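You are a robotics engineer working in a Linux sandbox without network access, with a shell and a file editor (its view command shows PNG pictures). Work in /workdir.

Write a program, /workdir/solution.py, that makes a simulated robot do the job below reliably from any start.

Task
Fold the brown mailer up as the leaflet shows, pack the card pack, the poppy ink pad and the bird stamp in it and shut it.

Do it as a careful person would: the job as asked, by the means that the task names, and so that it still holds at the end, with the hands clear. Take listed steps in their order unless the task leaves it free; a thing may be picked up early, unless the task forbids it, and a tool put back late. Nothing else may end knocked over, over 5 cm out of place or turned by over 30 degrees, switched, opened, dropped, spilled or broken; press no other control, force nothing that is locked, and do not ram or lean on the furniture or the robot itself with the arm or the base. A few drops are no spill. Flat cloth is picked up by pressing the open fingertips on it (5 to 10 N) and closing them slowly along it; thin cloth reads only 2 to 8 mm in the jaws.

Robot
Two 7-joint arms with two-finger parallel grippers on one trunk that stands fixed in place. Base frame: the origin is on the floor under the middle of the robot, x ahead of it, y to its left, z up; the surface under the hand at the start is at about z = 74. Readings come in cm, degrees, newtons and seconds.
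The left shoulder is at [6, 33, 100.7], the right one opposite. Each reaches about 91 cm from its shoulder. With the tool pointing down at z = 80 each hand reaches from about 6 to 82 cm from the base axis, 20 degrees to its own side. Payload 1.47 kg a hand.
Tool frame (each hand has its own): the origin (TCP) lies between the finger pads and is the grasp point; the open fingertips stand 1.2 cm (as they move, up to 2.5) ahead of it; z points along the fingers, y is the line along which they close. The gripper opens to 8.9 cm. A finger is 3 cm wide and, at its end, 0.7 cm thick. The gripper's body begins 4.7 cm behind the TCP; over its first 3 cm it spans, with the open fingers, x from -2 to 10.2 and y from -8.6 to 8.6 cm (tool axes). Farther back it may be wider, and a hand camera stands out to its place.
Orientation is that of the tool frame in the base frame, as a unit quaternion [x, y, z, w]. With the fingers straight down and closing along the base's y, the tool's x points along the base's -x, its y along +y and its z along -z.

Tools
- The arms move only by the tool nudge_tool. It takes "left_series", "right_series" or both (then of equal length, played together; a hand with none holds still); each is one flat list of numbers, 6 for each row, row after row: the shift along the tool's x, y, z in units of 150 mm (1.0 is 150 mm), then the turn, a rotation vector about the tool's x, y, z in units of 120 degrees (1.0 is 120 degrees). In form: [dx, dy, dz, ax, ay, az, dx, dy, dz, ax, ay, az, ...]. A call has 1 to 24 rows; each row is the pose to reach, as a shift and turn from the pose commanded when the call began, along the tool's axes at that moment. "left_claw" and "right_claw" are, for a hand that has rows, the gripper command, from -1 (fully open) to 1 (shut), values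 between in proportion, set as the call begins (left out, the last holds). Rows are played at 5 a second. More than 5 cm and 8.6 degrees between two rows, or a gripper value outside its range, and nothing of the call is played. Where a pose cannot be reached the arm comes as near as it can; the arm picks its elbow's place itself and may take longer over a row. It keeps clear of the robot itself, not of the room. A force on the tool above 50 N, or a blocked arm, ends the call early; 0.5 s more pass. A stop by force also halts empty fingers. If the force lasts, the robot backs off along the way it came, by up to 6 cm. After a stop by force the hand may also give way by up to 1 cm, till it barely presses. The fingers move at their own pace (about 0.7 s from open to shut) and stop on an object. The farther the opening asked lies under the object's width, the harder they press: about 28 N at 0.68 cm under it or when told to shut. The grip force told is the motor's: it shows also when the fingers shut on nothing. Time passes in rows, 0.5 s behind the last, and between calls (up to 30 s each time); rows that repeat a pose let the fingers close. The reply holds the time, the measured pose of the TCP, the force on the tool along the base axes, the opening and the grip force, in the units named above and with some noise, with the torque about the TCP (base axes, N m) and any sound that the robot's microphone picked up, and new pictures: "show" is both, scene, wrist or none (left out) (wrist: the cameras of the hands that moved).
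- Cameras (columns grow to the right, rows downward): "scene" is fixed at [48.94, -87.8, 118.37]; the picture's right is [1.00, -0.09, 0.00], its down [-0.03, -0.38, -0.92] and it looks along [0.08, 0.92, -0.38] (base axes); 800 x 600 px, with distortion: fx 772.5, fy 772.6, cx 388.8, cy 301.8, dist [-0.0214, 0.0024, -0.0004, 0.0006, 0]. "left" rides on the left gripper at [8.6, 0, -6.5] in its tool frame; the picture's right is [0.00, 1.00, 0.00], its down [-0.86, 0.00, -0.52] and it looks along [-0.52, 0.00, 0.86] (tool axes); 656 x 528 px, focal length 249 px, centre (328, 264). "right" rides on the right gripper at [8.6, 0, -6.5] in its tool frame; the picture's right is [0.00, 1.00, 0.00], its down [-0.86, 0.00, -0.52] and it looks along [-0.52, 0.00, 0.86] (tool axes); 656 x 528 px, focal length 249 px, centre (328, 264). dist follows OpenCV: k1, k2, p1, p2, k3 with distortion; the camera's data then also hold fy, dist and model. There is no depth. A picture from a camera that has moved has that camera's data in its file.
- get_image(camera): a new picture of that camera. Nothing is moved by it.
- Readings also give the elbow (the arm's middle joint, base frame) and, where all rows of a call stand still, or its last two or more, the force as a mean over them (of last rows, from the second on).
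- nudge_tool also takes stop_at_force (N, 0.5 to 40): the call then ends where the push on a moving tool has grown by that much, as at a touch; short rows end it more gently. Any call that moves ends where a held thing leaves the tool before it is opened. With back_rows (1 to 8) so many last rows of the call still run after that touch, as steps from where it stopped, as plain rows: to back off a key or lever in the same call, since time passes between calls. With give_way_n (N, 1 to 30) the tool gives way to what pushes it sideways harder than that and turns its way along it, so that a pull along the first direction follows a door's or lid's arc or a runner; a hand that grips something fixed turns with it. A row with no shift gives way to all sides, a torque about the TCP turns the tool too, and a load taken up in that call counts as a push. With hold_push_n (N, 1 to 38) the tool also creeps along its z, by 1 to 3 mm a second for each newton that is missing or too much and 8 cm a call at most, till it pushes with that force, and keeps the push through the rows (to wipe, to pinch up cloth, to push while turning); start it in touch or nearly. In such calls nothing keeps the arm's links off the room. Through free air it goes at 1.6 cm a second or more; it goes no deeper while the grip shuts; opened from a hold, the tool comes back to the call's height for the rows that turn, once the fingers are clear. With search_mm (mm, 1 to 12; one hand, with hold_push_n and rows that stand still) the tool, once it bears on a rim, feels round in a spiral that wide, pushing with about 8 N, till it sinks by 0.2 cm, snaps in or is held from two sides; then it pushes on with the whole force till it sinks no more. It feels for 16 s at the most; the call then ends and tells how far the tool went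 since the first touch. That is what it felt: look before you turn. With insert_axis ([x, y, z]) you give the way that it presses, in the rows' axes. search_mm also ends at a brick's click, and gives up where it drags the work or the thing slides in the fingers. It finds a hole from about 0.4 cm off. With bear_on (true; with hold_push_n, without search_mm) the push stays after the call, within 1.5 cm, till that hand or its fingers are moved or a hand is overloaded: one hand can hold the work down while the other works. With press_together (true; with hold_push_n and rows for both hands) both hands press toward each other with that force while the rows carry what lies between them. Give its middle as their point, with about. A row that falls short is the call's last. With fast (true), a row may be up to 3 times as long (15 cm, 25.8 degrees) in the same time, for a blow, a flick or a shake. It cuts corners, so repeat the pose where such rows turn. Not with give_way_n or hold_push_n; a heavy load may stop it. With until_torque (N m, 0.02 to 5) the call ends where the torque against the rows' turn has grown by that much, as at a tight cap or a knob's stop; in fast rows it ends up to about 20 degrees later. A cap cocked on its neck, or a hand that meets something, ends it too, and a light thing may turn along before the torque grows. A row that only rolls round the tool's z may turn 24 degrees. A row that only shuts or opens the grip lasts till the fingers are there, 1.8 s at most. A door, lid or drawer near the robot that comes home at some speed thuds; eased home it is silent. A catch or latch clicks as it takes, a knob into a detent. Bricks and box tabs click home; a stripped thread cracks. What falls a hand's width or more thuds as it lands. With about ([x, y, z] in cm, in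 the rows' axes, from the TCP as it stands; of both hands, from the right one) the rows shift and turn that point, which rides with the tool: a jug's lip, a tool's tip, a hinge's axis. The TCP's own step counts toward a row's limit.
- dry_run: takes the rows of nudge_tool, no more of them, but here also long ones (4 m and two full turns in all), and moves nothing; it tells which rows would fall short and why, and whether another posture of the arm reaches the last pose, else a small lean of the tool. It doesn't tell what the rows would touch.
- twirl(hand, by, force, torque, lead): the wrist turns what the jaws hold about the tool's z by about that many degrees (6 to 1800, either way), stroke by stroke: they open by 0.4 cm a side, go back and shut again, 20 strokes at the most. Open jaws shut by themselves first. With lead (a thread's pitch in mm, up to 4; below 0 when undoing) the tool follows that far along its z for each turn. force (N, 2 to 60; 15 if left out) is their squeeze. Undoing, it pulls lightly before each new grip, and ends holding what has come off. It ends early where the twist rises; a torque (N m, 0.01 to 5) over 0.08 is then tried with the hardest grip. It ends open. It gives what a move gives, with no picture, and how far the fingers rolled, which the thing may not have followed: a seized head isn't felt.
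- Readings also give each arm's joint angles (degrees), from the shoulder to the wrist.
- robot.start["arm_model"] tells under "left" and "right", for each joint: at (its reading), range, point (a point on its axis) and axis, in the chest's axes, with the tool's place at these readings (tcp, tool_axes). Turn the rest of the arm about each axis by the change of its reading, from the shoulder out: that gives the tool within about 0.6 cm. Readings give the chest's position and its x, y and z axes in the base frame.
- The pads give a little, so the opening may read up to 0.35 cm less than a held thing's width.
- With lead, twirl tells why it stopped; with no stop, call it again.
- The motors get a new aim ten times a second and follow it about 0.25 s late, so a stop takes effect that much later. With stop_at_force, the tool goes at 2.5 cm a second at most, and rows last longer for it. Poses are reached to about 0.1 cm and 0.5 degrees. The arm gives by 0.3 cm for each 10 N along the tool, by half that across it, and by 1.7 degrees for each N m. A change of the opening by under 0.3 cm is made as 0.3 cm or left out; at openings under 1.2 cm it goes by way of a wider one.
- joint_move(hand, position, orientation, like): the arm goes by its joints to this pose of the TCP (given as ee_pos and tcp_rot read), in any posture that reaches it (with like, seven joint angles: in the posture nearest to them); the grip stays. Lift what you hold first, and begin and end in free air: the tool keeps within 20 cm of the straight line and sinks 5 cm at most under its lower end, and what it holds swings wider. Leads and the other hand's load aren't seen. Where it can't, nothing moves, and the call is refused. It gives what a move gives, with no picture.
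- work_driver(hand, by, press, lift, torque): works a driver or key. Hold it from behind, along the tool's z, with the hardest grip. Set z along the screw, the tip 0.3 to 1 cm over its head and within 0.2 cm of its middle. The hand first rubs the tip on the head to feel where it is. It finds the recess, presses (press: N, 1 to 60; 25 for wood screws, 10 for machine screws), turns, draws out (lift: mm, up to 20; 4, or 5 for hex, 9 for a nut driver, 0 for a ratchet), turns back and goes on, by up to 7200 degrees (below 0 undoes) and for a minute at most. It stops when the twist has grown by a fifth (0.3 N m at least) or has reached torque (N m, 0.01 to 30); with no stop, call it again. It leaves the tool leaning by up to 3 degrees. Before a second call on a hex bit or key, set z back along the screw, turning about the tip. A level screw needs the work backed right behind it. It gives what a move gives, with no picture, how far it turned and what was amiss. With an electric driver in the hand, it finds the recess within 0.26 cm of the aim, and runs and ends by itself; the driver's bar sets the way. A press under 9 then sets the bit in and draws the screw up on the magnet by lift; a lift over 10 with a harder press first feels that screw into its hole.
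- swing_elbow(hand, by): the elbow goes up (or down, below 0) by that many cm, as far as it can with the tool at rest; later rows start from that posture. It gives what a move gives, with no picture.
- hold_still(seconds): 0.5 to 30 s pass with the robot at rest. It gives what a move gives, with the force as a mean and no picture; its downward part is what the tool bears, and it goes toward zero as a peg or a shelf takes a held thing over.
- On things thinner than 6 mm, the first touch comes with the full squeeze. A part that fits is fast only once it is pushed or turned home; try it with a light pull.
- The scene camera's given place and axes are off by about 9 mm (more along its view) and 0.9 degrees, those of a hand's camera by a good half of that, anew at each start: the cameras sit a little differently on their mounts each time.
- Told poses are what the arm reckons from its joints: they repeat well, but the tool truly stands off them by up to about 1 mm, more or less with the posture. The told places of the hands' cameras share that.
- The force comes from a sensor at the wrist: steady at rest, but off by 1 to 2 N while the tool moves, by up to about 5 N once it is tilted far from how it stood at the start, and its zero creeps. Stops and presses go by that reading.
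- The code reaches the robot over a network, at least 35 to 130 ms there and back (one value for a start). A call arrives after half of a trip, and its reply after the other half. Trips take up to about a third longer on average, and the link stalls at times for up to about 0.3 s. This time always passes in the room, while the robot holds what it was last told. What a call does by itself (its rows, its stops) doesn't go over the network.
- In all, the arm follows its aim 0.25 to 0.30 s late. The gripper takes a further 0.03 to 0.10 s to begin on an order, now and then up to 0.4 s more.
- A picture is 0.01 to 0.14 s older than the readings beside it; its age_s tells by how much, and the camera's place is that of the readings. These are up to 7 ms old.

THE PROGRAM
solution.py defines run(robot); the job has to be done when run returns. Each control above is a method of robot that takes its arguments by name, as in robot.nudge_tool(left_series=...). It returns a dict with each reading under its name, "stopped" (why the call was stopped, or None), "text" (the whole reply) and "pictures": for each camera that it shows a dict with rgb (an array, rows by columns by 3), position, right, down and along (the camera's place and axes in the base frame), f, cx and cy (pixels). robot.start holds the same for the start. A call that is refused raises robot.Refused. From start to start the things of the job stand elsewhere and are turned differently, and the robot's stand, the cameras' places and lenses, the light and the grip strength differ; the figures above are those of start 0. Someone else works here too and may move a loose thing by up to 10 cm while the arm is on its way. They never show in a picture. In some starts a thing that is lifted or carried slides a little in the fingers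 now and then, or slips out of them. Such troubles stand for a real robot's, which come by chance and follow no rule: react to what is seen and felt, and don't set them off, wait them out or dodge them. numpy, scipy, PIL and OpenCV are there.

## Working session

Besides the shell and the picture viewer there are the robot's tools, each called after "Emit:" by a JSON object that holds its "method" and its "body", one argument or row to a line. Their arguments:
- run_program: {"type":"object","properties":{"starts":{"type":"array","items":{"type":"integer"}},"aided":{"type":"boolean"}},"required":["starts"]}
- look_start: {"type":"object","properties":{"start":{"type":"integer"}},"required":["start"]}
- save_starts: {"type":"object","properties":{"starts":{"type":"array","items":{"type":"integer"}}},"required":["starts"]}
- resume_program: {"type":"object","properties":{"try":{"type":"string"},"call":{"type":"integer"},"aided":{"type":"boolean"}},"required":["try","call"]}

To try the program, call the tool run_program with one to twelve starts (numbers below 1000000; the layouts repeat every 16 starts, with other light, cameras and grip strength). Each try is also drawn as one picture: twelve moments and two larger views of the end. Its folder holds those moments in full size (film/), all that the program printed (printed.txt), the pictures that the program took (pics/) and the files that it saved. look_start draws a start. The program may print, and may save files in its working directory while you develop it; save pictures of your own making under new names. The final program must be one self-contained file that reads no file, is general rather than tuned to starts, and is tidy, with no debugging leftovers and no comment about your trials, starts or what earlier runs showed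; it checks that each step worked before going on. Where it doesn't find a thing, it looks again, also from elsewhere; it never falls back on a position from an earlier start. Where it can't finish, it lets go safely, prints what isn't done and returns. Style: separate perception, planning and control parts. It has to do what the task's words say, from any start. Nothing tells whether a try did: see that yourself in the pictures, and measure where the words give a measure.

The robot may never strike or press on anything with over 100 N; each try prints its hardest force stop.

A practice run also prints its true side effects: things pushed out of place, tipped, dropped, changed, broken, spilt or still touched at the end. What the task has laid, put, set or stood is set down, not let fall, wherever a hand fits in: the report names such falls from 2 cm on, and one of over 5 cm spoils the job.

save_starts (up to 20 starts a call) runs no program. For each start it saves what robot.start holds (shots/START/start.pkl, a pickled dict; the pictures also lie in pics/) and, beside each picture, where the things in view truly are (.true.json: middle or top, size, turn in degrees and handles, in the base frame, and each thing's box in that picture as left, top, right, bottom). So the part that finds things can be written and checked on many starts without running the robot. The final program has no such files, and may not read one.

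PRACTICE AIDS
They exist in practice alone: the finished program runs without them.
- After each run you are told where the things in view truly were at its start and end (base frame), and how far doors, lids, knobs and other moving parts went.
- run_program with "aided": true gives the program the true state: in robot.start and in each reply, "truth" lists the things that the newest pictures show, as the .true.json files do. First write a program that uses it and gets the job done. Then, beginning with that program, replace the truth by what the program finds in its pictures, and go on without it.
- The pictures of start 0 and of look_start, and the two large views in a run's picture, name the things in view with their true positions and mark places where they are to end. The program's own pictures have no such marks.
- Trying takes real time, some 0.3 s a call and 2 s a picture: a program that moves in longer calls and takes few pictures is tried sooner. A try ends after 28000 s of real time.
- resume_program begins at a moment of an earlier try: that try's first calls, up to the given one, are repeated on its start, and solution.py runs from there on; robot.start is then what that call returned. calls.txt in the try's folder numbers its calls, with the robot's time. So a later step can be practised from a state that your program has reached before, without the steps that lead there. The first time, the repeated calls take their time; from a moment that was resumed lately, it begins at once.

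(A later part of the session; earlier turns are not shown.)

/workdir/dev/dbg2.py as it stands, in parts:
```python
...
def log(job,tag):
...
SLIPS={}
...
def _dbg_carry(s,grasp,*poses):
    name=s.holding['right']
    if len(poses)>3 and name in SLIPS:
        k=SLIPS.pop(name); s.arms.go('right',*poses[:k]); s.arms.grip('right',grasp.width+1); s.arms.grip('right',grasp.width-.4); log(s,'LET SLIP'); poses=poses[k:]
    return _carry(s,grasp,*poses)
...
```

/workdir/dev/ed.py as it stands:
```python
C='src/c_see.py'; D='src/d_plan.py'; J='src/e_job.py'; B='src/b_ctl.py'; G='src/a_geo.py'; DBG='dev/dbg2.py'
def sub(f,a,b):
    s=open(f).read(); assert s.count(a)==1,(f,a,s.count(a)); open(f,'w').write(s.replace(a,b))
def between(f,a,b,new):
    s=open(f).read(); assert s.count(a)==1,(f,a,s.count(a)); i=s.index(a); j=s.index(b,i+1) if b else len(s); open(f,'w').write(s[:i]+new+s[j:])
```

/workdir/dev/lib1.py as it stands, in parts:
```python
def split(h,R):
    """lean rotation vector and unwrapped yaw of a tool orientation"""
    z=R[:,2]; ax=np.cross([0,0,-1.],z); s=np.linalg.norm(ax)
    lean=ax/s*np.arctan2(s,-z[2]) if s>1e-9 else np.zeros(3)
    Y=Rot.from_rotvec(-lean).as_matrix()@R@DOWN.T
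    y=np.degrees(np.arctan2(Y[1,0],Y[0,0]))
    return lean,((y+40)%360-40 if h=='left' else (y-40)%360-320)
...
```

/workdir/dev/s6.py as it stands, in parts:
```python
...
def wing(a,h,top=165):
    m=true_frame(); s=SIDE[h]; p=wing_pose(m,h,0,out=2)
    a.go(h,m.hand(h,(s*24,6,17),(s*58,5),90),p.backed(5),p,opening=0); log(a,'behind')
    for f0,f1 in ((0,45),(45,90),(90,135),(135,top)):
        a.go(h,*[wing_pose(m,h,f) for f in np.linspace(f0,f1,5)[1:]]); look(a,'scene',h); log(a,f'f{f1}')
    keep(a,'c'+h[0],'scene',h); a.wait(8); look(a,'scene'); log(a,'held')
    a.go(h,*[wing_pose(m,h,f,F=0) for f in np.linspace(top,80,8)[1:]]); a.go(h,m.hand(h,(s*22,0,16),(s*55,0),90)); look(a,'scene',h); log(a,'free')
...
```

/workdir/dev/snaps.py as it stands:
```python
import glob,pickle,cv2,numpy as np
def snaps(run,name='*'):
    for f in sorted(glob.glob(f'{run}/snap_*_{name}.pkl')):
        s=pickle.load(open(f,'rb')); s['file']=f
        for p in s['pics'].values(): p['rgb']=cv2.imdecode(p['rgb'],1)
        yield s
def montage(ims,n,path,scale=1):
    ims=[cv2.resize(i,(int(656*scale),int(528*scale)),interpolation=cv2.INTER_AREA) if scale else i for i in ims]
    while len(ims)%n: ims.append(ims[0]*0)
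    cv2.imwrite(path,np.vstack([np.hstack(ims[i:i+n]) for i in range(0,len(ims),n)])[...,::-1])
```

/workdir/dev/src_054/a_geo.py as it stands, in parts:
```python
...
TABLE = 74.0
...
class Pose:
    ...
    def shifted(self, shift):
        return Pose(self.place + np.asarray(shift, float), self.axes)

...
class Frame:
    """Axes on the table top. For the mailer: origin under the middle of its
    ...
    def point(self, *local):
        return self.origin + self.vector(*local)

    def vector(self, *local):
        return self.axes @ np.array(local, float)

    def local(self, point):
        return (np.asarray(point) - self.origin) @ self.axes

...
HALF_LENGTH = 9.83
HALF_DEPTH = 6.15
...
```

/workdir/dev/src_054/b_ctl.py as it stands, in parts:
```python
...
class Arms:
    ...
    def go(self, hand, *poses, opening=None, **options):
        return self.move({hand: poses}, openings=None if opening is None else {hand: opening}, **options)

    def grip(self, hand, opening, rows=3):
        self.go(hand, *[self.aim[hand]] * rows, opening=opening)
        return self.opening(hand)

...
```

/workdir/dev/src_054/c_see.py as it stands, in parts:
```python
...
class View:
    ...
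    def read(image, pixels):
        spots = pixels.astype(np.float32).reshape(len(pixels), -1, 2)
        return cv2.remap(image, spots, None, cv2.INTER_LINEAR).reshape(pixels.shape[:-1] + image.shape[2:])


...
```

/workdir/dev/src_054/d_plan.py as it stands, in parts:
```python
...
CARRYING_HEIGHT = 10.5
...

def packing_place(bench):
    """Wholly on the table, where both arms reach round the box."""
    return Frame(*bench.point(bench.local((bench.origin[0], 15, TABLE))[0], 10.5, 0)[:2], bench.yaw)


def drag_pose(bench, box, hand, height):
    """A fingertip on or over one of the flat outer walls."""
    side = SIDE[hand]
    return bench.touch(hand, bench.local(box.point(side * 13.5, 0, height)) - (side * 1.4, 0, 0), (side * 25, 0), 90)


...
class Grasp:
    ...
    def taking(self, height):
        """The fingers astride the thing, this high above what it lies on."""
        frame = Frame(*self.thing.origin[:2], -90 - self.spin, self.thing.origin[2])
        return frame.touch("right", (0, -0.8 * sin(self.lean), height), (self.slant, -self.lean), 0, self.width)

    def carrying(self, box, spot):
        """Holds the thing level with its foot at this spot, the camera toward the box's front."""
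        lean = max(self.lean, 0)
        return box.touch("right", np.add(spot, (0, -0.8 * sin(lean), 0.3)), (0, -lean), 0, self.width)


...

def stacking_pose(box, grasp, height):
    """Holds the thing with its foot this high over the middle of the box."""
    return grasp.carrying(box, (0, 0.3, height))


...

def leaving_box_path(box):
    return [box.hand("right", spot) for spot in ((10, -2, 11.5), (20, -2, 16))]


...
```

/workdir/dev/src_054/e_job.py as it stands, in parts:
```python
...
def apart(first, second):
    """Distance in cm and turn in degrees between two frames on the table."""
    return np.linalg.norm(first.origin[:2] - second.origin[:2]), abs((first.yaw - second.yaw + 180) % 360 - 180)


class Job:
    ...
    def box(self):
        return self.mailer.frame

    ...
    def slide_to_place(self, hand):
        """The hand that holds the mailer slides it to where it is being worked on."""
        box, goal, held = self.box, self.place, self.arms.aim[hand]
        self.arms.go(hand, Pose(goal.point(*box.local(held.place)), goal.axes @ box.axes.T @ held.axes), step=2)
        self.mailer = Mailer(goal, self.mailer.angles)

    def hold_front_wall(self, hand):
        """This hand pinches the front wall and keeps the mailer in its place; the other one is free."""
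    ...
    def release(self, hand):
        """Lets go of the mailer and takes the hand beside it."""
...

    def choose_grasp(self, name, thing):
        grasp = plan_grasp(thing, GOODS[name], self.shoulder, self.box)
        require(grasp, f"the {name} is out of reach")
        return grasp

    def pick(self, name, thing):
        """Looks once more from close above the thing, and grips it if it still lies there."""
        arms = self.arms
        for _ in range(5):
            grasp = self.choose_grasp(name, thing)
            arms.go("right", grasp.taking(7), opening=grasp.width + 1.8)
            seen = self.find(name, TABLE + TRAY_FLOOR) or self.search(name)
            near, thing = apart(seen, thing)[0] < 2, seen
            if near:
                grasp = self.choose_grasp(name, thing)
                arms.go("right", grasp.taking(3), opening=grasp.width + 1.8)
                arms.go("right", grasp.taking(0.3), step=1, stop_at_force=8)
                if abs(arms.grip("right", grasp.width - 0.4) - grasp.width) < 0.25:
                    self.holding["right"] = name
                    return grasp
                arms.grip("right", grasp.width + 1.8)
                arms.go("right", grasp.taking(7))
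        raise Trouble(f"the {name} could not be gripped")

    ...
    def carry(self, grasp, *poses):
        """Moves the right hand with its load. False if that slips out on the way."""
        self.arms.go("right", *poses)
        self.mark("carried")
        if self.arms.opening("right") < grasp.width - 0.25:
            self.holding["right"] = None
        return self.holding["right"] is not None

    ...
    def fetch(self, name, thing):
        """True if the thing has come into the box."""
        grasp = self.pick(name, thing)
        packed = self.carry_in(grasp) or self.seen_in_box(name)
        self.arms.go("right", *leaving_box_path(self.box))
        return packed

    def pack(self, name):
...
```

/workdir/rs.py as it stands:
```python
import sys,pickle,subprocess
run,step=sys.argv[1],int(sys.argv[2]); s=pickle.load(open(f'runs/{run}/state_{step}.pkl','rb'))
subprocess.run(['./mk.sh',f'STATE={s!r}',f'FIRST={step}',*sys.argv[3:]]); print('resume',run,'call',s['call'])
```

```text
truly, at the end (base frame, cm): order tray middle [62.1, -17.5, 74.6], turned -83.0 degrees; brown mailer left wall top middle [49.5, 24.4, 81.4], turned to 90.7 degrees (shut 90.0, open 0.0); brown mailer right wall top middle [49.9, 5.4, 81.5], turned to 85.9 degrees (shut 90.0, open 0.0); brown mailer left outer wall middle [49.5, 24.8, 77.8], turned to 89.6 degrees (shut 90.0, open 0.0); brown mailer right outer wall middle [49.9, 5.1, 77.8], turned to 89.6 degrees (shut 90.0, open 0.0); brown mailer right lid wing middle [50.0, 6.2, 78.5], turned to 89.6 degrees (shut 90.0, open 0.0); brown mailer right inner wall middle [49.9, 5.8, 77.9], turned to 93.5 degrees (shut 90.0, open 0.0); brown mailer left lid wing middle [49.6, 23.4, 78.5], turned to 94.9 degrees (shut 90.0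, open 0.0); brown mailer left front ear middle [46.0, 24.3, 77.7], turned to 89.5 degrees (shut 90.0, open 0.0); brown mailer back wall middle [55.8, 15.0, 77.8], turned to 91.0 degrees (shut 90.0, open 0.0); brown mailer lid middle [49.7, 14.9, 81.2], turned to 91.1 degrees (shut 90.0, open 0.0); brown mailer tuck flap middle [43.8, 14.8, 77.7], turned to 88.5 degrees (shut 90.0, open 0.0); brown mailer front wall middle [43.5, 14.8, 77.8], turned to 89.2 degrees (shut 90.0, open 0.0)
truly, parts that move: brown mailer front wall turns from 90 (shut) to 0 (open) degrees: 0 at the start, -5.1 to 138 on the way, 89.2 at the end; brown mailer right front ear turns from 90 (shut) to 0 (open) degrees: -0 at the start, -4.7 to 150.4 on the way, 89.5 at the end; brown mailer left front ear turns from 90 (shut) to 0 (open) degrees: -0 at the start, -4.7 to 147.1 on the way, 89.5 at the end; brown mailer right outer wall turns from 90 (shut) to 0 (open) degrees: 0 at the start, 0 to 90.3 on the way, 89.6 at the end; brown mailer right inner wall turns from 90 (shut) to 0 (open) degrees: 0 at the start, 0 to 108.1 on the way, 93.5 at the end; brown mailer right wall top turns from 90 (shut) to 0 (open) degrees: 0 at the start, 0 to 99.4 on the way, 85.9 at the end; brown mailer left outer wall turns from 90 (shut) to 0 (open) degrees: 0 at the start, -0.1 to 90.3 on the way, 89.6 at the end; brown mailer back wall turns from 90 (shut) to 0 (open) degrees: -0 at the start, -1.2 to 91.1 on the way, 91 at the end
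The mailer is folded, packed and shut.

start 304: the program ran to its end; ended at 605 s after 359 calls; force stops 0; side effects: none; picture: runs/056_start304/film.png
truly, at the start (base frame, cm): brown mailer middle [54.5, 7.8, 74.1], turned -60.0 degrees; card pack middle [64.2, -32.7, 75.2], turned -140.0 degrees; brown mailer inside top [54.9, 8.0, 74.3], turned -60.0 degrees; poppy ink pad middle [58.8, -25.5, 75.2], turned -147.0 degrees; bird stamp middle [53.8, -18.6, 75.3], turned -137.0 degrees; brown mailer left front ear middle [40.0, 13.5, 74.1], turned to -0.0 degrees (shut 90.0, open 0.0); brown mailer left outer wall middle [47.7, 19.4, 74.1], turned to 0.0 degrees (shut 90.0, open 0.0); brown mailer left wall top middle [45.6, 22.9, 74.1], turned to 0.0 degrees (shut 90.0, open 0.0); brown mailer front wall middle [46.1, 2.9, 74.1], turned to 0.0 degrees (shut 90.0, open 0.0); brown mailer left inner wall middle [43.7, 26.3, 74.1], turned to 0.0 degrees (shut 90.0, open 0.0); brown mailer left back ear middle [56.6, 23.3, 74.1], turned to 0.0 degrees (shut 90.0, open 0.0); order tray middle [59.1, -25.9, 74.6], turned -143.0 degrees; brown mailer back wall middle [63.0, 12.8, 74.1], turned to -0.0 degrees (shut 90.0, open 0.0); brown mailer right front ear middle [52.4, -7.7, 74.1], turned to -0.0 degrees (shut 90.0, open 0.0); brown mailer right outer wall middle [61.3, -3.8, 74.1], turned to 0.0 degrees (shut 90.0, open 0.0); brown mailer left lid wing middle [65.5, 27.5, 74.1], turned to 0.0 degrees (shut 90.0, open 0.0)
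truly, at the end (base frame, cm): brown mailer left wall top middle [49.3, 24.6, 81.5], turned to 90.3 degrees (shut 90.0, open 0.0); brown mailer right wall top middle [49.9, 5.6, 81.5], turned to 85.2 degrees (shut 90.0, open 0.0); brown mailer left outer wall middle [49.3, 25.0, 77.8], turned to 89.6 degrees (shut 90.0, open 0.0); brown mailer right outer wall middle [49.9, 5.3, 77.8], turned to 89.6 degrees (shut 90.0, open 0.0); brown mailer left inner wall middle [49.4, 24.2, 77.8], turned to 89.1 degrees (shut 90.0, open 0.0); brown mailer right lid wing middle [50.0, 6.4, 78.5], turned to 90.3 degrees (shut 90.0, open 0.0); brown mailer left lid wing middle [49.5, 23.5, 78.5], turned to 96.1 degrees (shut 90.0, open 0.0); brown mailer right inner wall middle [49.9, 6.0, 77.9], turned to 94.2 degrees (shut 90.0, open 0.0); order tray middle [59.0, -25.9, 74.6], turned -143.0 degrees; brown mailer back wall middle [55.7, 15.3, 77.8], turned to 91.0 degrees (shut 90.0, open 0.0); brown mailer lid middle [49.6, 15.1, 81.2], turned to 91.1 degrees (shut 90.0, open 0.0); brown mailer tuck flap middle [43.7, 14.9, 77.7], turned to 88.5 degrees (shut 90.0, open 0.0); brown mailer front wall middle [43.4, 14.9, 77.8], turned to 89.2 degrees (shut 90.0, open 0.0)
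truly, parts that move: brown mailer left front ear turns from 90 (shut) to 0 (open) degrees: -0 at the start, -5.5 to 146 on the way, 89.6 at the end; brown mailer left outer wall turns from 90 (shut) to 0 (open) degrees: 0 at the start, -0.1 to 90.3 on the way, 89.6 at the end; brown mailer left wall top turns from 90 (shut) to 0 (open) degrees: 0 at the start, 0 to 99.6 on the way, 90.3 at the end; brown mailer front wall turns from 90 (shut) to 0 (open) degrees: 0 at the start, -5.5 to 138.5 on the way, 89.2 at the end; brown mailer left inner wall turns from 90 (shut) to 0 (open) degrees: 0 at the start, 0 to 106.3 on the way, 89.1 at the end; brown mailer left back ear turns from 90 (shut) to 0 (open) degrees: 0 at the start, -1.8 to 136.8 on the way, 89.6 at the end; brown mailer back wall turns from 90 (shut) to 0 (open) degrees: -0 at the start, -1.4 to 91.1 on the way, 91 at the end; brown mailer right front ear turns from 90 (shut) to 0 (open) degrees: -0 at the start, -5.5 to 149.1 on the way, 89.5 at the end
The mailer is folded, packed and shut.

start 306: the program ran to its end; ended at 601 s after 346 calls; force stops 0; side effects: none; picture: runs/056_start306/film.png
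truly, at the start (base frame, cm): brown mailer middle [53.1, 26.3, 74.1], turned -106.0 degrees; card pack middle [68.7, -25.2, 75.2], turned 164.0 degrees; brown mailer inside top [53.4, 26.2, 74.3], turned -106.0 degrees; poppy ink pad middle [71.7, -16.7, 75.2], turned 157.0 degrees; bird stamp middle [74.4, -8.6, 75.3], turned 167.0 degrees; order tray middle [71.5, -17.1, 74.6], turned 161.0 degrees; brown mailer right front ear middle [40.5, 17.1, 74.1], turned to -0.0 degrees (shut 90.0, open 0.0); brown mailer front wall middle [43.7, 28.9, 74.1], turned to 0.0 degrees (shut 90.0, open 0.0); brown mailer right outer wall middle [49.4, 13.3, 74.1], turned to 0.0 degrees (shut 90.0, open 0.0); brown mailer right wall top middle [48.4, 9.4, 74.1], turned to 0.0 degrees (shut 90.0, open 0.0); brown mailer right inner wall middle [47.3, 5.7, 74.1], turned to 0.0 degrees (shut 90.0, open 0.0); brown mailer left front ear middle [47.1, 40.7, 74.1], turned to -0.0 degrees (shut 90.0, open 0.0); brown mailer right back ear middle [59.1, 11.9, 74.1], turned to 0.0 degrees (shut 90.0, open 0.0); brown mailer back wall middle [62.5, 23.6, 74.1], turned to -0.0 degrees (shut 90.0, open 0.0); brown mailer left outer wall middle [56.7, 39.3, 74.1], turned to 0.0 degrees (shut 90.0, open 0.0); brown mailer right lid wing middle [68.7, 10.0, 74.1], turned to 0.0 degrees (shut 90.0, open 0.0)
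truly, at the end (base frame, cm): brown mailer right wall top middle [50.0, 5.3, 81.5], turned to 85.7 degrees (shut 90.0, open 0.0); brown mailer left wall top middle [49.8, 24.4, 81.4], turned to 90.7 degrees (shut 90.0, open 0.0); order tray middle [71.5, -17.1, 74.6], turned 161.0 degrees; brown mailer right outer wall middle [50.0, 5.0, 77.8], turned to 89.6 degrees (shut 90.0, open 0.0); brown mailer left outer wall middle [49.8, 24.7, 77.8], turned to 89.6 degrees (shut 90.0, open 0.0); brown mailer right lid wing middle [50.1, 6.2, 78.5], turned to 90.6 degrees (shut 90.0, open 0.0); brown mailer right inner wall middle [50.0, 5.7, 77.9], turned to 93.7 degrees (shut 90.0, open 0.0); brown mailer left inner wall middle [49.8, 24.0, 77.8], turned to 88.7 degrees (shut 90.0, open 0.0); brown mailer left lid wing middle [49.9, 23.4, 78.5], turned to 93.0 degrees (shut 90.0, open 0.0); brown mailer back wall middle [56.0, 14.9, 77.8], turned to 91.0 degrees (shut 90.0, open 0.0); brown mailer lid middle [49.9, 14.8, 81.2], turned to 91.1 degrees (shut 90.0, open 0.0); brown mailer tuck flap middle [44.0, 14.8, 77.7], turned to 88.5 degrees (shut 90.0, open 0.0); brown mailer front wall middle [43.7, 14.8, 77.8], turned to 89.2 degrees (shut 90.0, open 0.0)
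truly, parts that move: brown mailer right front ear turns from 90 (shut) to 0 (open) degrees: -0 at the start, -4.4 to 147.9 on the way, 89.5 at the end; brown mailer front wall turns from 90 (shut) to 0 (open) degrees: 0 at the start, -4.8 to 137.8 on the way, 89.2 at the end; brown mailer right outer wall turns from 90 (shut) to 0 (open) degrees: 0 at the start, 0 to 90.3 on the way, 89.6 at the end; brown mailer right wall top turns from 90 (shut) to 0 (open) degrees: 0 at the start, 0 to 99.6 on the way, 85.7 at the end; brown mailer right inner wall turns from 90 (shut) to 0 (open) degrees: 0 at the start, 0 to 106.1 on the way, 93.7 at the end; brown mailer left front ear turns from 90 (shut) to 0 (open) degrees: -0 at the start, -4.4 to 146.1 on the way, 89.5 at the end; brown mailer right back ear turns from 90 (shut) to 0 (open) degrees: 0 at the start, -1.8 to 136.3 on the way, 89.6 at the end; brown mailer back wall turns from 90 (shut) to 0 (open) degrees: -0 at the start, -1.3 to 91.1 on the way, 91 at the end
The mailer is folded, packed and shut.

start 307: the program ran to its end; ended at 592 s after 338 calls; force stops 0; side effects: none; picture: runs/056_start307/film.png
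truly, at the start (base frame, cm): brown mailer middle [54.8, 18.1, 74.1], turned -100.0 degrees; card pack middle [56.7, -18.4, 75.2], turned 86.0 degrees; brown mailer inside top [55.2, 18.1, 74.3], turned -100.0 degrees; poppy ink pad middle [65.6, -19.5, 75.2], turned 79.0 degrees; bird stamp middle [74.1, -20.5, 75.3], turned 89.0 degrees; order tray middle [65.1, -19.5, 74.6], turned 83.0 degrees; brown mailer front wall middle [45.1, 19.8, 74.1], turned to 0.0 degrees (shut 90.0, open 0.0); brown mailer right front ear middle [43.2, 7.7, 74.1], turned to -0.0 degrees (shut 90.0, open 0.0); brown mailer left front ear middle [47.3, 31.9, 74.1], turned to -0.0 degrees (shut 90.0, open 0.0); brown mailer right inner wall middle [51.1, -3.0, 74.1], turned to 0.0 degrees (shut 90.0, open 0.0); brown mailer right outer wall middle [52.5, 4.8, 74.1], turned to 0.0 degrees (shut 90.0, open 0.0); brown mailer left outer wall middle [57.1, 31.4, 74.1], turned to 0.0 degrees (shut 90.0, open 0.0); brown mailer right wall top middle [51.8, 0.9, 74.1], turned to 0.0 degrees (shut 90.0, open 0.0); brown mailer left wall top middle [57.7, 35.4, 74.1], turned to 0.0 degrees (shut 90.0, open 0.0); brown mailer back wall middle [64.4, 16.5, 74.1], turned to -0.0 degrees (shut 90.0, open 0.0); brown mailer left inner wall middle [58.4, 39.2, 74.1], turned to 0.0 degrees (shut 90.0, open 0.0)
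truly, at the end (base frame, cm): order tray middle [65.1, -19.5, 74.6], turned 83.0 degrees; brown mailer left wall top middle [49.4, 24.5, 81.4], turned to 90.4 degrees (shut 90.0, open 0.0); brown mailer right wall top middle [49.7, 5.5, 81.5], turned to 86.2 degrees (shut 90.0, open 0.0); brown mailer left outer wall middle [49.4, 24.8, 77.8], turned to 89.6 degrees (shut 90.0, open 0.0); brown mailer right outer wall middle [49.7, 5.1, 77.8], turned to 89.6 degrees (shut 90.0, open 0.0); brown mailer left inner wall middle [49.4, 24.1, 77.8], turned to 89.0 degrees (shut 90.0, open 0.0); brown mailer right inner wall middle [49.7, 5.8, 77.9], turned to 93.3 degrees (shut 90.0, open 0.0); brown mailer right lid wing middle [49.8, 6.4, 78.5], turned to 92.6 degrees (shut 90.0, open 0.0); brown mailer left lid wing middle [49.5, 23.5, 78.5], turned to 93.9 degrees (shut 90.0, open 0.0); brown mailer back wall middle [55.6, 15.1, 77.8], turned to 91.0 degrees (shut 90.0, open 0.0); brown mailer lid middle [49.6, 15.0, 81.2], turned to 91.1 degrees (shut 90.0, open 0.0); brown mailer tuck flap middle [43.6, 14.9, 77.7], turned to 88.5 degrees (shut 90.0, open 0.0); brown mailer front wall middle [43.3, 14.9, 77.8], turned to 89.2 degrees (shut 90.0, open 0.0); yellow t-shirt middle [77.9, 71.2, 77.8], its own corners (two of the hem, then the upper outer ends) [[72.2, 71.6, 74.5], [76.0, 71.0, 74.5], [80.4, 61.6, 74.5], [73.2, 79.1, 74.5]], the middle of its top edge [87.4, 70.5, 74.5], 20% lying open; plywood shirt bin middle [78.0, 70.5, 76.5], turned -90.0 degrees
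truly, parts that move: brown mailer front wall turns from 90 (shut) to 0 (open) degrees: 0 at the start, -5.1 to 137.9 on the way, 89.2 at the end; brown mailer right front ear turns from 90 (shut) to 0 (open) degrees: -0 at the start, -4.6 to 147.6 on the way, 89.5 at the end; brown mailer left front ear turns from 90 (shut) to 0 (open) degrees: -0 at the start, -4.6 to 147 on the way, 89.6 at the end; brown mailer right inner wall turns from 90 (shut) to 0 (open) degrees: 0 at the start, 0 to 104.5 on the way, 93.3 at the end; brown mailer right outer wall turns from 90 (shut) to 0 (open) degrees: 0 at the start, 0 to 90.3 on the way, 89.6 at the end; brown mailer left outer wall turns from 90 (shut) to 0 (open) degrees: 0 at the start, -0.1 to 90.3 on the way, 89.6 at the end; brown mailer right wall top turns from 90 (shut) to 0 (open) degrees: 0 at the start, 0 to 99.2 on the way, 86.2 at the end; brown mailer left wall top turns from 90 (shut) to 0 (open) degrees: 0 at the start, 0 to 99.2 on the way, 90.4 at the end
The mailer is folded, packed and shut.

start 308: the program ran to its end; ended at 576 s after 349 calls; force stops 0; side effects: none; picture: runs/056_start308/film.png
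truly, at the start (base frame, cm): brown mailer middle [55.2, 17.9, 74.1], turned -58.0 degrees; card pack middle [48.7, -19.3, 75.2], turned 80.0 degrees; brown mailer inside top [55.5, 18.1, 74.3], turned -58.0 degrees; poppy ink pad middle [57.5, -21.4, 75.2], turned 73.0 degrees; bird stamp middle [65.8, -23.4, 75.3], turned 82.0 degrees; brown mailer front wall middle [46.9, 12.7, 74.1], turned to 0.0 degrees (shut 90.0, open 0.0); brown mailer left front ear middle [40.5, 23.2, 74.1], turned to -0.0 degrees (shut 90.0, open 0.0); brown mailer left outer wall middle [48.1, 29.4, 74.1], turned to 0.0 degrees (shut 90.0, open 0.0); brown mailer right front ear middle [53.4, 2.4, 74.1], turned to -0.0 degrees (shut 90.0, open 0.0); brown mailer left wall top middle [46.0, 32.7, 74.1], turned to 0.0 degrees (shut 90.0, open 0.0); brown mailer right outer wall middle [62.3, 6.4, 74.1], turned to 0.0 degrees (shut 90.0, open 0.0); brown mailer back wall middle [63.5, 23.0, 74.1], turned to -0.0 degrees (shut 90.0, open 0.0); brown mailer left inner wall middle [43.9, 36.1, 74.1], turned to 0.0 degrees (shut 90.0, open 0.0); order tray middle [57.0, -21.3, 74.6], turned 76.0 degrees; brown mailer left back ear middle [57.0, 33.4, 74.1], turned to 0.0 degrees (shut 90.0, open 0.0); brown mailer right wall top middle [64.4, 3.0, 74.1], turned to 0.0 degrees (shut 90.0, open 0.0)
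truly, at the end (base frame, cm): order tray middle [57.0, -21.3, 74.6], turned 76.0 degrees; brown mailer left wall top middle [49.7, 24.3, 81.4], turned to 90.4 degrees (shut 90.0, open 0.0); brown mailer right wall top middle [49.9, 5.3, 81.5], turned to 87.3 degrees (shut 90.0, open 0.0); brown mailer left outer wall middle [49.7, 24.7, 77.8], turned to 89.6 degrees (shut 90.0, open 0.0); brown mailer right outer wall middle [49.9, 5.0, 77.8], turned to 89.6 degrees (shut 90.0, open 0.0); brown mailer left inner wall middle [49.7, 24.0, 77.8], turned to 89.0 degrees (shut 90.0, open 0.0); brown mailer left lid wing middle [49.8, 23.3, 78.5], turned to 93.6 degrees (shut 90.0, open 0.0); brown mailer right lid wing middle [50.0, 6.1, 78.5], turned to 89.5 degrees (shut 90.0, open 0.0); brown mailer right inner wall middle [49.9, 5.7, 77.9], turned to 92.1 degrees (shut 90.0, open 0.0); brown mailer back wall middle [55.9, 14.9, 77.8], turned to 91.0 degrees (shut 90.0, open 0.0); brown mailer lid middle [49.8, 14.8, 81.2], turned to 91.1 degrees (shut 90.0, open 0.0); brown mailer tuck flap middle [43.9, 14.8, 77.7], turned to 88.5 degrees (shut 90.0, open 0.0); brown mailer front wall middle [43.6, 14.8, 77.8], turned to 89.2 degrees (shut 90.0, open 0.0); yellow t-shirt middle [77.9, 71.2, 77.8], its own corners (two of the hem, then the upper outer ends) [[72.2, 71.6, 74.5], [76.0, 71.0, 74.5], [80.4, 61.6, 74.5], [73.2, 79.1, 74.5]], the middle of its top edge [87.4, 70.5, 74.5], 20% lying open; plywood shirt bin middle [78.0, 70.5, 76.5], turned -90.0 degrees
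truly, parts that move: brown mailer front wall turns from 90 (shut) to 0 (open) degrees: 0 at the start, -5 to 138.2 on the way, 89.2 at the end; brown mailer left front ear turns from 90 (shut) to 0 (open) degrees: -0 at the start, -5 to 145.3 on the way, 89.5 at the end; brown mailer left outer wall turns from 90 (shut) to 0 (open) degrees: 0 at the start, -0.1 to 90.3 on the way, 89.6 at the end; brown mailer right front ear turns from 90 (shut) to 0 (open) degrees: -0 at the start, -5 to 149.4 on the way, 89.5 at the end; brown mailer left wall top turns from 90 (shut) to 0 (open) degrees: 0 at the start, 0 to 99.4 on the way, 90.4 at the end; brown mailer right outer wall turns from 90 (shut) to 0 (open) degrees: 0 at the start, 0 to 90.4 on the way, 89.6 at the end; brown mailer back wall turns from 90 (shut) to 0 (open) degrees: -0 at the start, -1.3 to 91.1 on the way, 91 at the end; brown mailer left inner wall turns from 90 (shut) to 0 (open) degrees: 0 at the start, 0 to 108.4 on the way, 89 at the end
The mailer is folded, packed and shut.

start 310: the program ran to its end; ended at 589 s after 351 calls; force stops 0; side effects: none; picture: runs/056_start310/film.png
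truly, at the start (base frame, cm): brown mailer middle [57.8, 17.0, 74.1], turned -55.0 degrees; card pack middle [59.9, -20.9, 75.2], turned 56.0 degrees; brown mailer inside top [58.1, 17.3, 74.3], turned -55.0 degrees; poppy ink pad middle [67.1, -26.3, 75.2], turned 49.0 degrees; bird stamp middle [74.0, -31.4, 75.3], turned 59.0 degrees; brown mailer left front ear middle [42.9, 21.5, 74.1], turned to -0.0 degrees (shut 90.0, open 0.0); brown mailer front wall middle [49.8, 11.4, 74.1], turned to 0.0 degrees (shut 90.0, open 0.0); brown mailer left outer wall middle [50.1, 28.1, 74.1], turned to -0.0 degrees (shut 90.0, open 0.0); brown mailer left wall top middle [47.8, 31.3, 74.1], turned to 0.0 degrees (shut 90.0, open 0.0); brown mailer left inner wall middle [45.5, 34.6, 74.1], turned to 0.0 degrees (shut 90.0, open 0.0); brown mailer right front ear middle [56.9, 1.4, 74.1], turned to -0.0 degrees (shut 90.0, open 0.0); order tray middle [66.7, -26.0, 74.6], turned 53.0 degrees; brown mailer left back ear middle [58.7, 32.6, 74.1], turned to 0.0 degrees (shut 90.0, open 0.0); brown mailer back wall middle [65.9, 22.7, 74.1], turned to -0.0 degrees (shut 90.0, open 0.0); brown mailer right outer wall middle [65.6, 6.0, 74.1], turned to 0.0 degrees (shut 90.0, open 0.0); brown mailer right wall top middle [67.9, 2.7, 74.1], turned to 0.0 degrees (shut 90.0, open 0.0)
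truly, at the end (base frame, cm): brown mailer left wall top middle [54.3, 24.6, 81.4], turned to 91.1 degrees (shut 90.0, open 0.0); brown mailer right wall top middle [55.1, 5.6, 81.5], turned to 86.9 degrees (shut 90.0, open 0.0); brown mailer left outer wall middle [54.3, 24.9, 77.8], turned to 89.6 degrees (shut 90.0, open 0.0); brown mailer right outer wall middle [55.1, 5.2, 77.8], turned to 89.6 degrees (shut 90.0, open 0.0); brown mailer left lid wing middle [54.4, 23.7, 78.5], turned to 92.6 degrees (shut 90.0, open 0.0); brown mailer left inner wall middle [54.3, 24.2, 77.8], turned to 88.3 degrees (shut 90.0, open 0.0); brown mailer right inner wall middle [55.1, 5.9, 77.9], turned to 92.5 degrees (shut 90.0, open 0.0); brown mailer right lid wing middle [55.2, 6.6, 78.5], turned to 93.7 degrees (shut 90.0, open 0.0); order tray middle [66.7, -26.0, 74.6], turned 53.0 degrees; brown mailer back wall middle [60.8, 15.3, 77.8], turned to 91.0 degrees (shut 90.0, open 0.0); brown mailer lid middle [54.7, 15.1, 81.2], turned to 91.1 degrees (shut 90.0, open 0.0); brown mailer tuck flap middle [48.8, 14.8, 77.7], turned to 88.5 degrees (shut 90.0, open 0.0); brown mailer front wall middle [48.5, 14.8, 77.8], turned to 89.2 degrees (shut 90.0, open 0.0); plywood shirt bin middle [83.0, 65.5, 76.5], turned -90.0 degrees
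truly, parts that move: brown mailer left front ear turns from 90 (shut) to 0 (open) degrees: -0 at the start, -6.7 to 148.1 on the way, 89.5 at the end; brown mailer front wall turns from 90 (shut) to 0 (open) degrees: 0 at the start, -5 to 139.4 on the way, 89.2 at the end; brown mailer left outer wall turns from 90 (shut) to 0 (open) degrees: -0 at the start, -0.1 to 90.3 on the way, 89.6 at the end; brown mailer left wall top turns from 90 (shut) to 0 (open) degrees: 0 at the start, 0 to 98.8 on the way, 91.1 at the end; brown mailer left inner wall turns from 90 (shut) to 0 (open) degrees: 0 at the start, 0 to 105 on the way, 88.3 at the end; brown mailer right front ear turns from 90 (shut) to 0 (open) degrees: -0 at the start, -6.7 to 149.6 on the way, 89.5 at the end; brown mailer left back ear turns from 90 (shut) to 0 (open) degrees: 0 at the start, -1.5 to 135.4 on the way, 89.6 at the end; brown mailer back wall turns from 90 (shut) to 0 (open) degrees: -0 at the start, -1.3 to 91.1 on the way, 91 at the end
The mailer is folded, packed and shut.

start 312: the program ran to its end; ended at 593 s after 351 calls; force stops 0; side effects: none; picture: runs/056_start312/film.png
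truly, at the start (base frame, cm): brown mailer middle [52.7, 9.4, 74.1], turned -123.0 degrees; card pack middle [70.9, -33.6, 75.2], turned -114.0 degrees; brown mailer inside top [53.1, 9.2, 74.3], turned -123.0 degrees; poppy ink pad middle [62.9, -29.6, 75.2], turned -121.0 degrees; bird stamp middle [55.3, -25.8, 75.3], turned -111.0 degrees; brown mailer right inner wall middle [41.2, -8.6, 74.1], turned to 0.0 degrees (shut 90.0, open 0.0); brown mailer right front ear middle [38.0, 4.4, 74.1], turned to -0.0 degrees (shut 90.0, open 0.0); brown mailer right wall top middle [43.3, -5.3, 74.1], turned to 0.0 degrees (shut 90.0, open 0.0); brown mailer front wall middle [44.5, 14.7, 74.1], turned to 0.0 degrees (shut 90.0, open 0.0); brown mailer right outer wall middle [45.4, -1.9, 74.1], turned to 0.0 degrees (shut 90.0, open 0.0); brown mailer right back ear middle [54.2, -6.1, 74.1], turned to 0.0 degrees (shut 90.0, open 0.0); order tray middle [63.3, -29.8, 74.6], turned -117.0 degrees; brown mailer right lid wing middle [62.9, -10.7, 74.1], turned to 0.0 degrees (shut 90.0, open 0.0); brown mailer left front ear middle [51.2, 25.0, 74.1], turned to -0.0 degrees (shut 90.0, open 0.0); brown mailer back wall middle [61.0, 4.1, 74.1], turned to -0.0 degrees (shut 90.0, open 0.0); brown mailer left outer wall middle [60.0, 20.8, 74.1], turned to 0.0 degrees (shut 90.0, open 0.0)
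truly, at the end (base frame, cm): brown mailer right wall top middle [49.6, 5.2, 81.5], turned to 86.3 degrees (shut 90.0, open 0.0); brown mailer left wall top middle [49.5, 24.3, 81.4], turned to 91.5 degrees (shut 90.0, open 0.0); brown mailer right outer wall middle [49.6, 4.9, 77.8], turned to 89.6 degrees (shut 90.0, open 0.0); brown mailer left outer wall middle [49.5, 24.6, 77.8], turned to 89.6 degrees (shut 90.0, open 0.0); brown mailer right inner wall middle [49.6, 5.6, 77.9], turned to 93.1 degrees (shut 90.0, open 0.0); brown mailer right lid wing middle [49.7, 6.2, 78.5], turned to 93.5 degrees (shut 90.0, open 0.0); brown mailer left inner wall middle [49.5, 23.9, 77.8], turned to 87.9 degrees (shut 90.0, open 0.0); brown mailer left lid wing middle [49.6, 23.3, 78.5], turned to 93.6 degrees (shut 90.0, open 0.0); brown mailer right front ear middle [46.2, 5.2, 77.7], turned to 89.5 degrees (shut 90.0, open 0.0); order tray middle [63.3, -29.8, 74.6], turned -117.0 degrees; brown mailer back wall middle [55.6, 14.8, 77.8], turned to 91.0 degrees (shut 90.0, open 0.0); brown mailer lid middle [49.5, 14.8, 81.2], turned to 91.1 degrees (shut 90.0, open 0.0); brown mailer tuck flap middle [43.6, 14.7, 77.7], turned to 88.5 degrees (shut 90.0, open 0.0); brown mailer front wall middle [43.3, 14.7, 77.8], turned to 89.2 degrees (shut 90.0, open 0.0); yellow t-shirt middle [77.9, 66.2, 77.8], its own corners (two of the hem, then the upper outer ends) [[72.2, 66.6, 74.5], [76.0, 66.0, 74.5], [80.4, 56.6, 74.5], [73.2, 74.1, 74.5]], the middle of its top edge [87.4, 65.5, 74.5], 20% lying open; plywood shirt bin middle [78.0, 65.5, 76.5], turned -90.0 degrees
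truly, parts that move: brown mailer right inner wall turns from 90 (shut) to 0 (open) degrees: 0 at the start, 0 to 104 on the way, 93.1 at the end; brown mailer right front ear turns from 90 (shut) to 0 (open) degrees: -0 at the start, -4.7 to 148.7 on the way, 89.5 at the end; brown mailer right wall top turns from 90 (shut) to 0 (open) degrees: 0 at the start, 0 to 99.6 on the way, 86.3 at the end; brown mailer front wall turns from 90 (shut) to 0 (open) degrees: 0 at the start, -5.2 to 138 on the way, 89.2 at the end; brown mailer right outer wall turns from 90 (shut) to 0 (open) degrees: 0 at the start, 0 to 90.3 on the way, 89.6 at the end; brown mailer right back ear turns from 90 (shut) to 0 (open) degrees: 0 at the start, -2 to 137.4 on the way, 89.6 at the end; brown mailer right lid wing turns from 90 (shut) to 0 (open) degrees: 0 at the start, 0 to 158.7 on the way, 93.5 at the end; brown mailer left front ear turns from 90 (shut) to 0 (open) degrees: -0 at the start, -4.7 to 145.8 on the way, 89.6 at the end
The mailer is folded, packed and shut.
```

```bash
cd /workdir; ls runs/056_start300/pics | grep png | tail -42 | tr '\n' ' '; awk '$1>=215 && $1<=275{printf "%s:%s:%s ",$1,$2,substr($4,1,4)}' runs/056_start300/calls.txt
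```

```text
217_left.png 218_right.png 235_left.png 236_right.png 242_left.png 243_right.png 246_right.png 250_right.png 253_right.png 258_left.png 262_left.png 270_right.png 274_right.png 279_left.png 283_right.png 288_right.png 291_right.png 296_left.png 308_left.png 309_right.png 312_left.png 313_right.png 317_left.png 318_right.png 322_right.png 325_right.png 334_right.png 337_right.png 345_right.png 353_right.png 368_left.png 369_right.png 372_left.png 373_right.png 376_left.png 377_right.png 382_right.png 385_right.png 393_right.png 396_right.png 405_right.png 413_right.png 215:328.5:get_ 216:333.3:nudg 217:334.4:hold 218:334.4:get_ 219:336.4:nudg 220:338.1:nudg 221:340.3:nudg 222:341.4:hold 223:341.4:get_ 224:346.0:nudg 225:347.1:hold 226:347.1:get_ 227:348.6:nudg 228:350.3:nudg 229:351.9:nudg 230:353.2:nudg 231:355.0:nudg 232:359.0:join 233:360.0:hold 234:360.1:get_ 235:364.6:nudg 236:365.6:hold 237:365.7:get_ 238:367.4:nudg 239:369.8:nudg 240:371.2:nudg 241:372.3:hold 242:372.3:get_ 243:376.3:nudg 244:377.4:nudg 245:378.5:hold 246:378.5:get_ 247:381.2:nudg 248:385.3:join 249:386.4:hold 250:386.4:get_ 251:392.7:nudg 252:393.8:hold 253:393.8:get_ 254:394.7:nudg 255:396.6:nudg 256:402.6:nudg 257:403.6:hold 258:403.7:get_ 259:405.0:nudg 260:406.1:nudg 261:412.4:nudg 262:414.1:nudg 263:415.1:nudg 264:416.1:join 265:419.3:nudg 266:420.4:join 267:421.2:nudg 268:422.3:hold 269:422.3:get_ 270:422.4:get_ 271:424.2:nudg 272:425.3:hold 273:425.3:get_ 274:425.4:get_ 275:427.4:nudg 
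```

View /workdir/runs/056_start300/film.png

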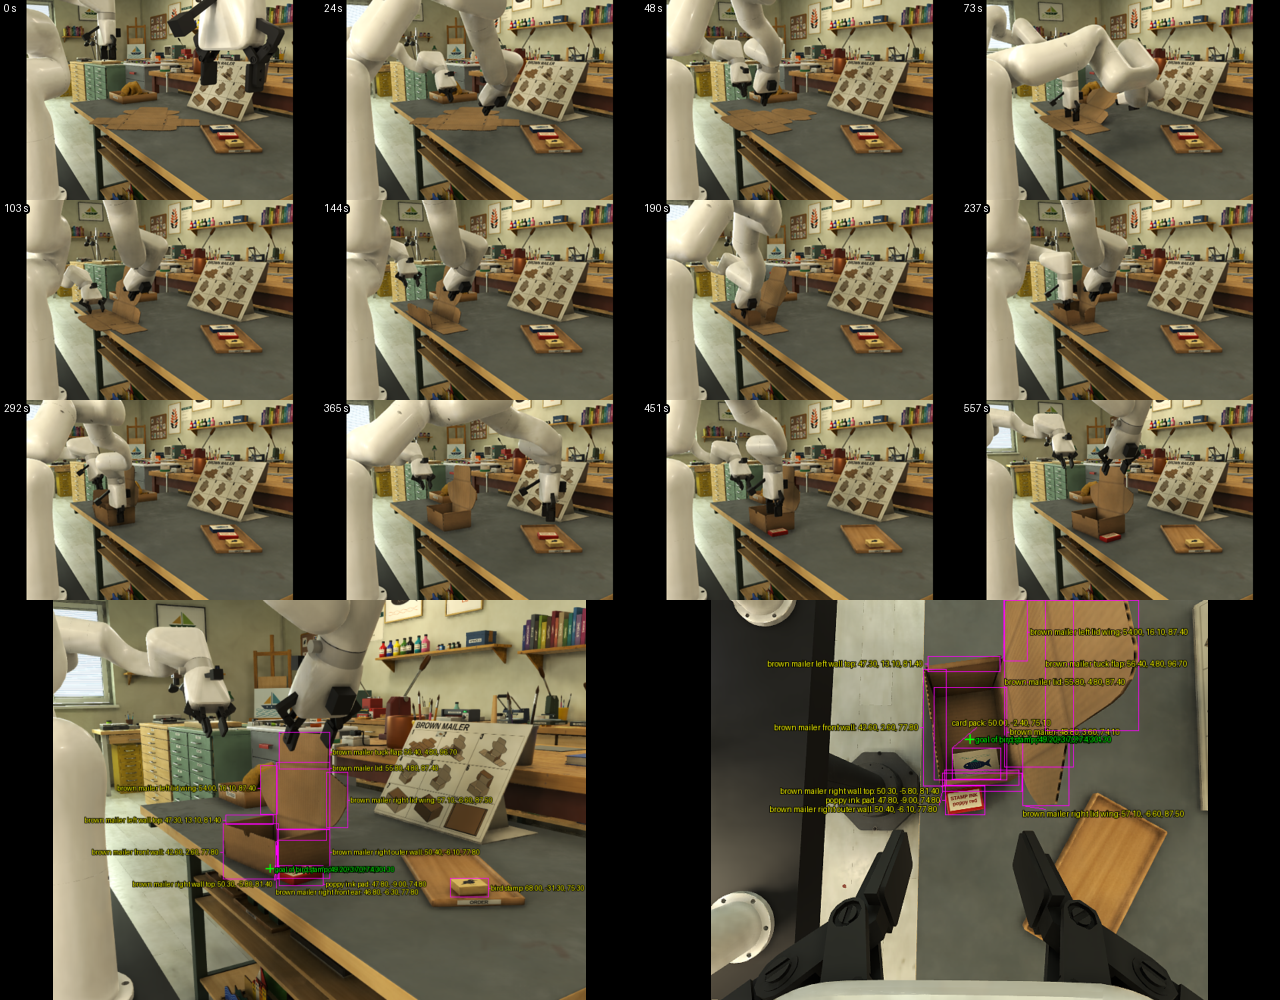

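```bash
cd /workdir && python3 - <<'EOF'
import cv2,sys; sys.path.insert(0,'dev')
from snaps import montage
n='274_right 279_left 283_right 288_right 291_right 296_left 309_right 322_right 325_right 334_right 337_right 345_right'.split()
ims=[cv2.putText(cv2.imread(f'runs/056_start300/pics/{k}.png')[...,::-1].copy(),k,(10,40),0,1.3,(255,255,0),3) for k in n]
montage(ims,4,'v/m.png',.5)
EOF
grep -l . runs/056_start300/* 2>/dev/null | head; head -c 700 runs/056_start300/pics/291_right.json
```

```text
runs/056_start300/calls.txt
runs/056_start300/film.png
runs/056_start300/printed.txt
runs/056_start300/solution.py
{"position": [38.28, 1.37, 90.36], "right": [-0.0466, 0.9989, -0.002], "down": [0.8546, 0.0409, 0.5176], "along": [0.5172, 0.0224, -0.8555], "f": 248.6, "cx": 328.0, "cy": 264.0, "age_s": 0.027}
```

View /workdir/v/m.png

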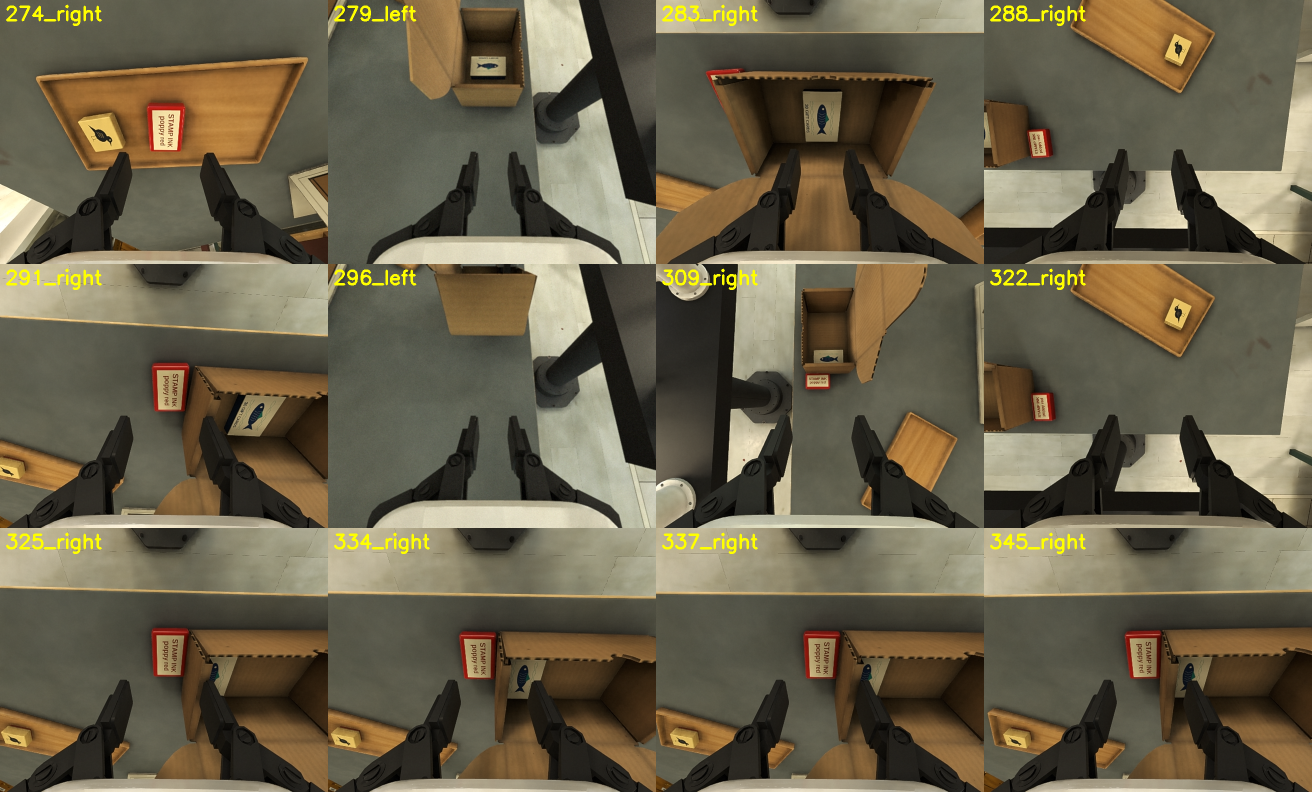

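```bash
cd /workdir && python3 - <<'EOF'
exec(open('dev/ed.py').read())
between(D,'def packing_place(bench):','def drag_pose','''def packing_place(bench, y=15):
    """Wholly on the table, where both arms reach round the box."""
    return Frame(*bench.point(bench.local((bench.origin[0], y, TABLE))[0], 10.5, 0)[:2], bench.yaw)


def parking_place(bench):
    """Out of the right hand's way, for picking up what lies beside the packing place."""
    return packing_place(bench, 25.5)


''')
between(D,'def stacking_pose(box, grasp, height):','def leaving_box_path','''def lies_beside(box, thing):
    """Whether the thing lies so near the box that the hand has no room to take it."""
    across, along, _ = box.local(thing.origin)
    return across < HALF_LENGTH + 9.5 and abs(along) < HALF_DEPTH + 9.5


def stacking_pose(box, grasp, height):
    """Holds the thing with its foot this high over the middle of the box."""
    return grasp.carrying(box, (0, 0.3, height))


def lifting_path(box, grasp):
    """Up from the table and out wide of the box and its lid's wing."""
    lifted = grasp.taking(4.5)
    return [lifted, lifted.shifted(box.vector(max(0, 31 - box.local(lifted.place)[0]), 0, 0))]


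def carrying_path(box, grasp):
    """Low over the table to the box, then over its wall to above its middle."""
    way = ((28, -2, 5), (17, -2, 5), (16, -2, CARRYING_HEIGHT), (10, -2, CARRYING_HEIGHT))
    return [*[grasp.carrying(box, spot) for spot in way], stacking_pose(box, grasp, CARRYING_HEIGHT)]


''')
sub(J,'''    def choose_grasp(self, name, thing):
''','''    def make_room(self, thing):
        """Has the left hand draw the box aside if the thing lies close by it or the box is out of its place."""
        home = packing_place(self.bench)
        if lies_beside(home, thing) or apart(self.box, home)[0] > 3:
            self.place = parking_place(self.bench)
            self.hold_front_wall("left")

    def bring_box_back(self):
        self.place = packing_place(self.bench)
        if self.holding["left"]:
            self.slide_to_place("left")
            self.release("left")

    def choose_grasp(self, name, thing):
''')
sub(J,'''        for _ in range(5):
            grasp = self.choose_grasp(name, thing)
''','''        for _ in range(5):
            self.make_room(thing)
            grasp = self.choose_grasp(name, thing)
''')
sub(J,'''        grasp = self.pick(name, thing)
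        packed =''','''        grasp = self.pick(name, thing)
        if not self.carry(grasp, *lifting_path(packing_place(self.bench), grasp)):
            return False
        self.bring_box_back()
        packed =''')
sub(DBG,"k=SLIPS.pop(name); s.arms.go('right',*poses[:k]); s.arms.grip('right',grasp.width+1); s.arms.grip('right',grasp.width-.4); log(s,'LET SLIP'); poses=poses[k:]",
 "k=SLIPS.pop(name); s.arms.go('right',*poses[:3],grasp.carrying(s.box,k)); s.arms.grip('right',grasp.width+1); s.arms.grip('right',grasp.width-.4); log(s,'LET SLIP'); poses=poses[3:]")
EOF
python3 rs.py 054_start96 8 'USE_TRUTH=False' "SLIPS={'card pack':(13.1,0,10.5),'poppy ink pad':(12.5,-3,10.5),'bird stamp':(12.4,-2,10.5)}"
```

```text
resume 054_start96 call 203
```

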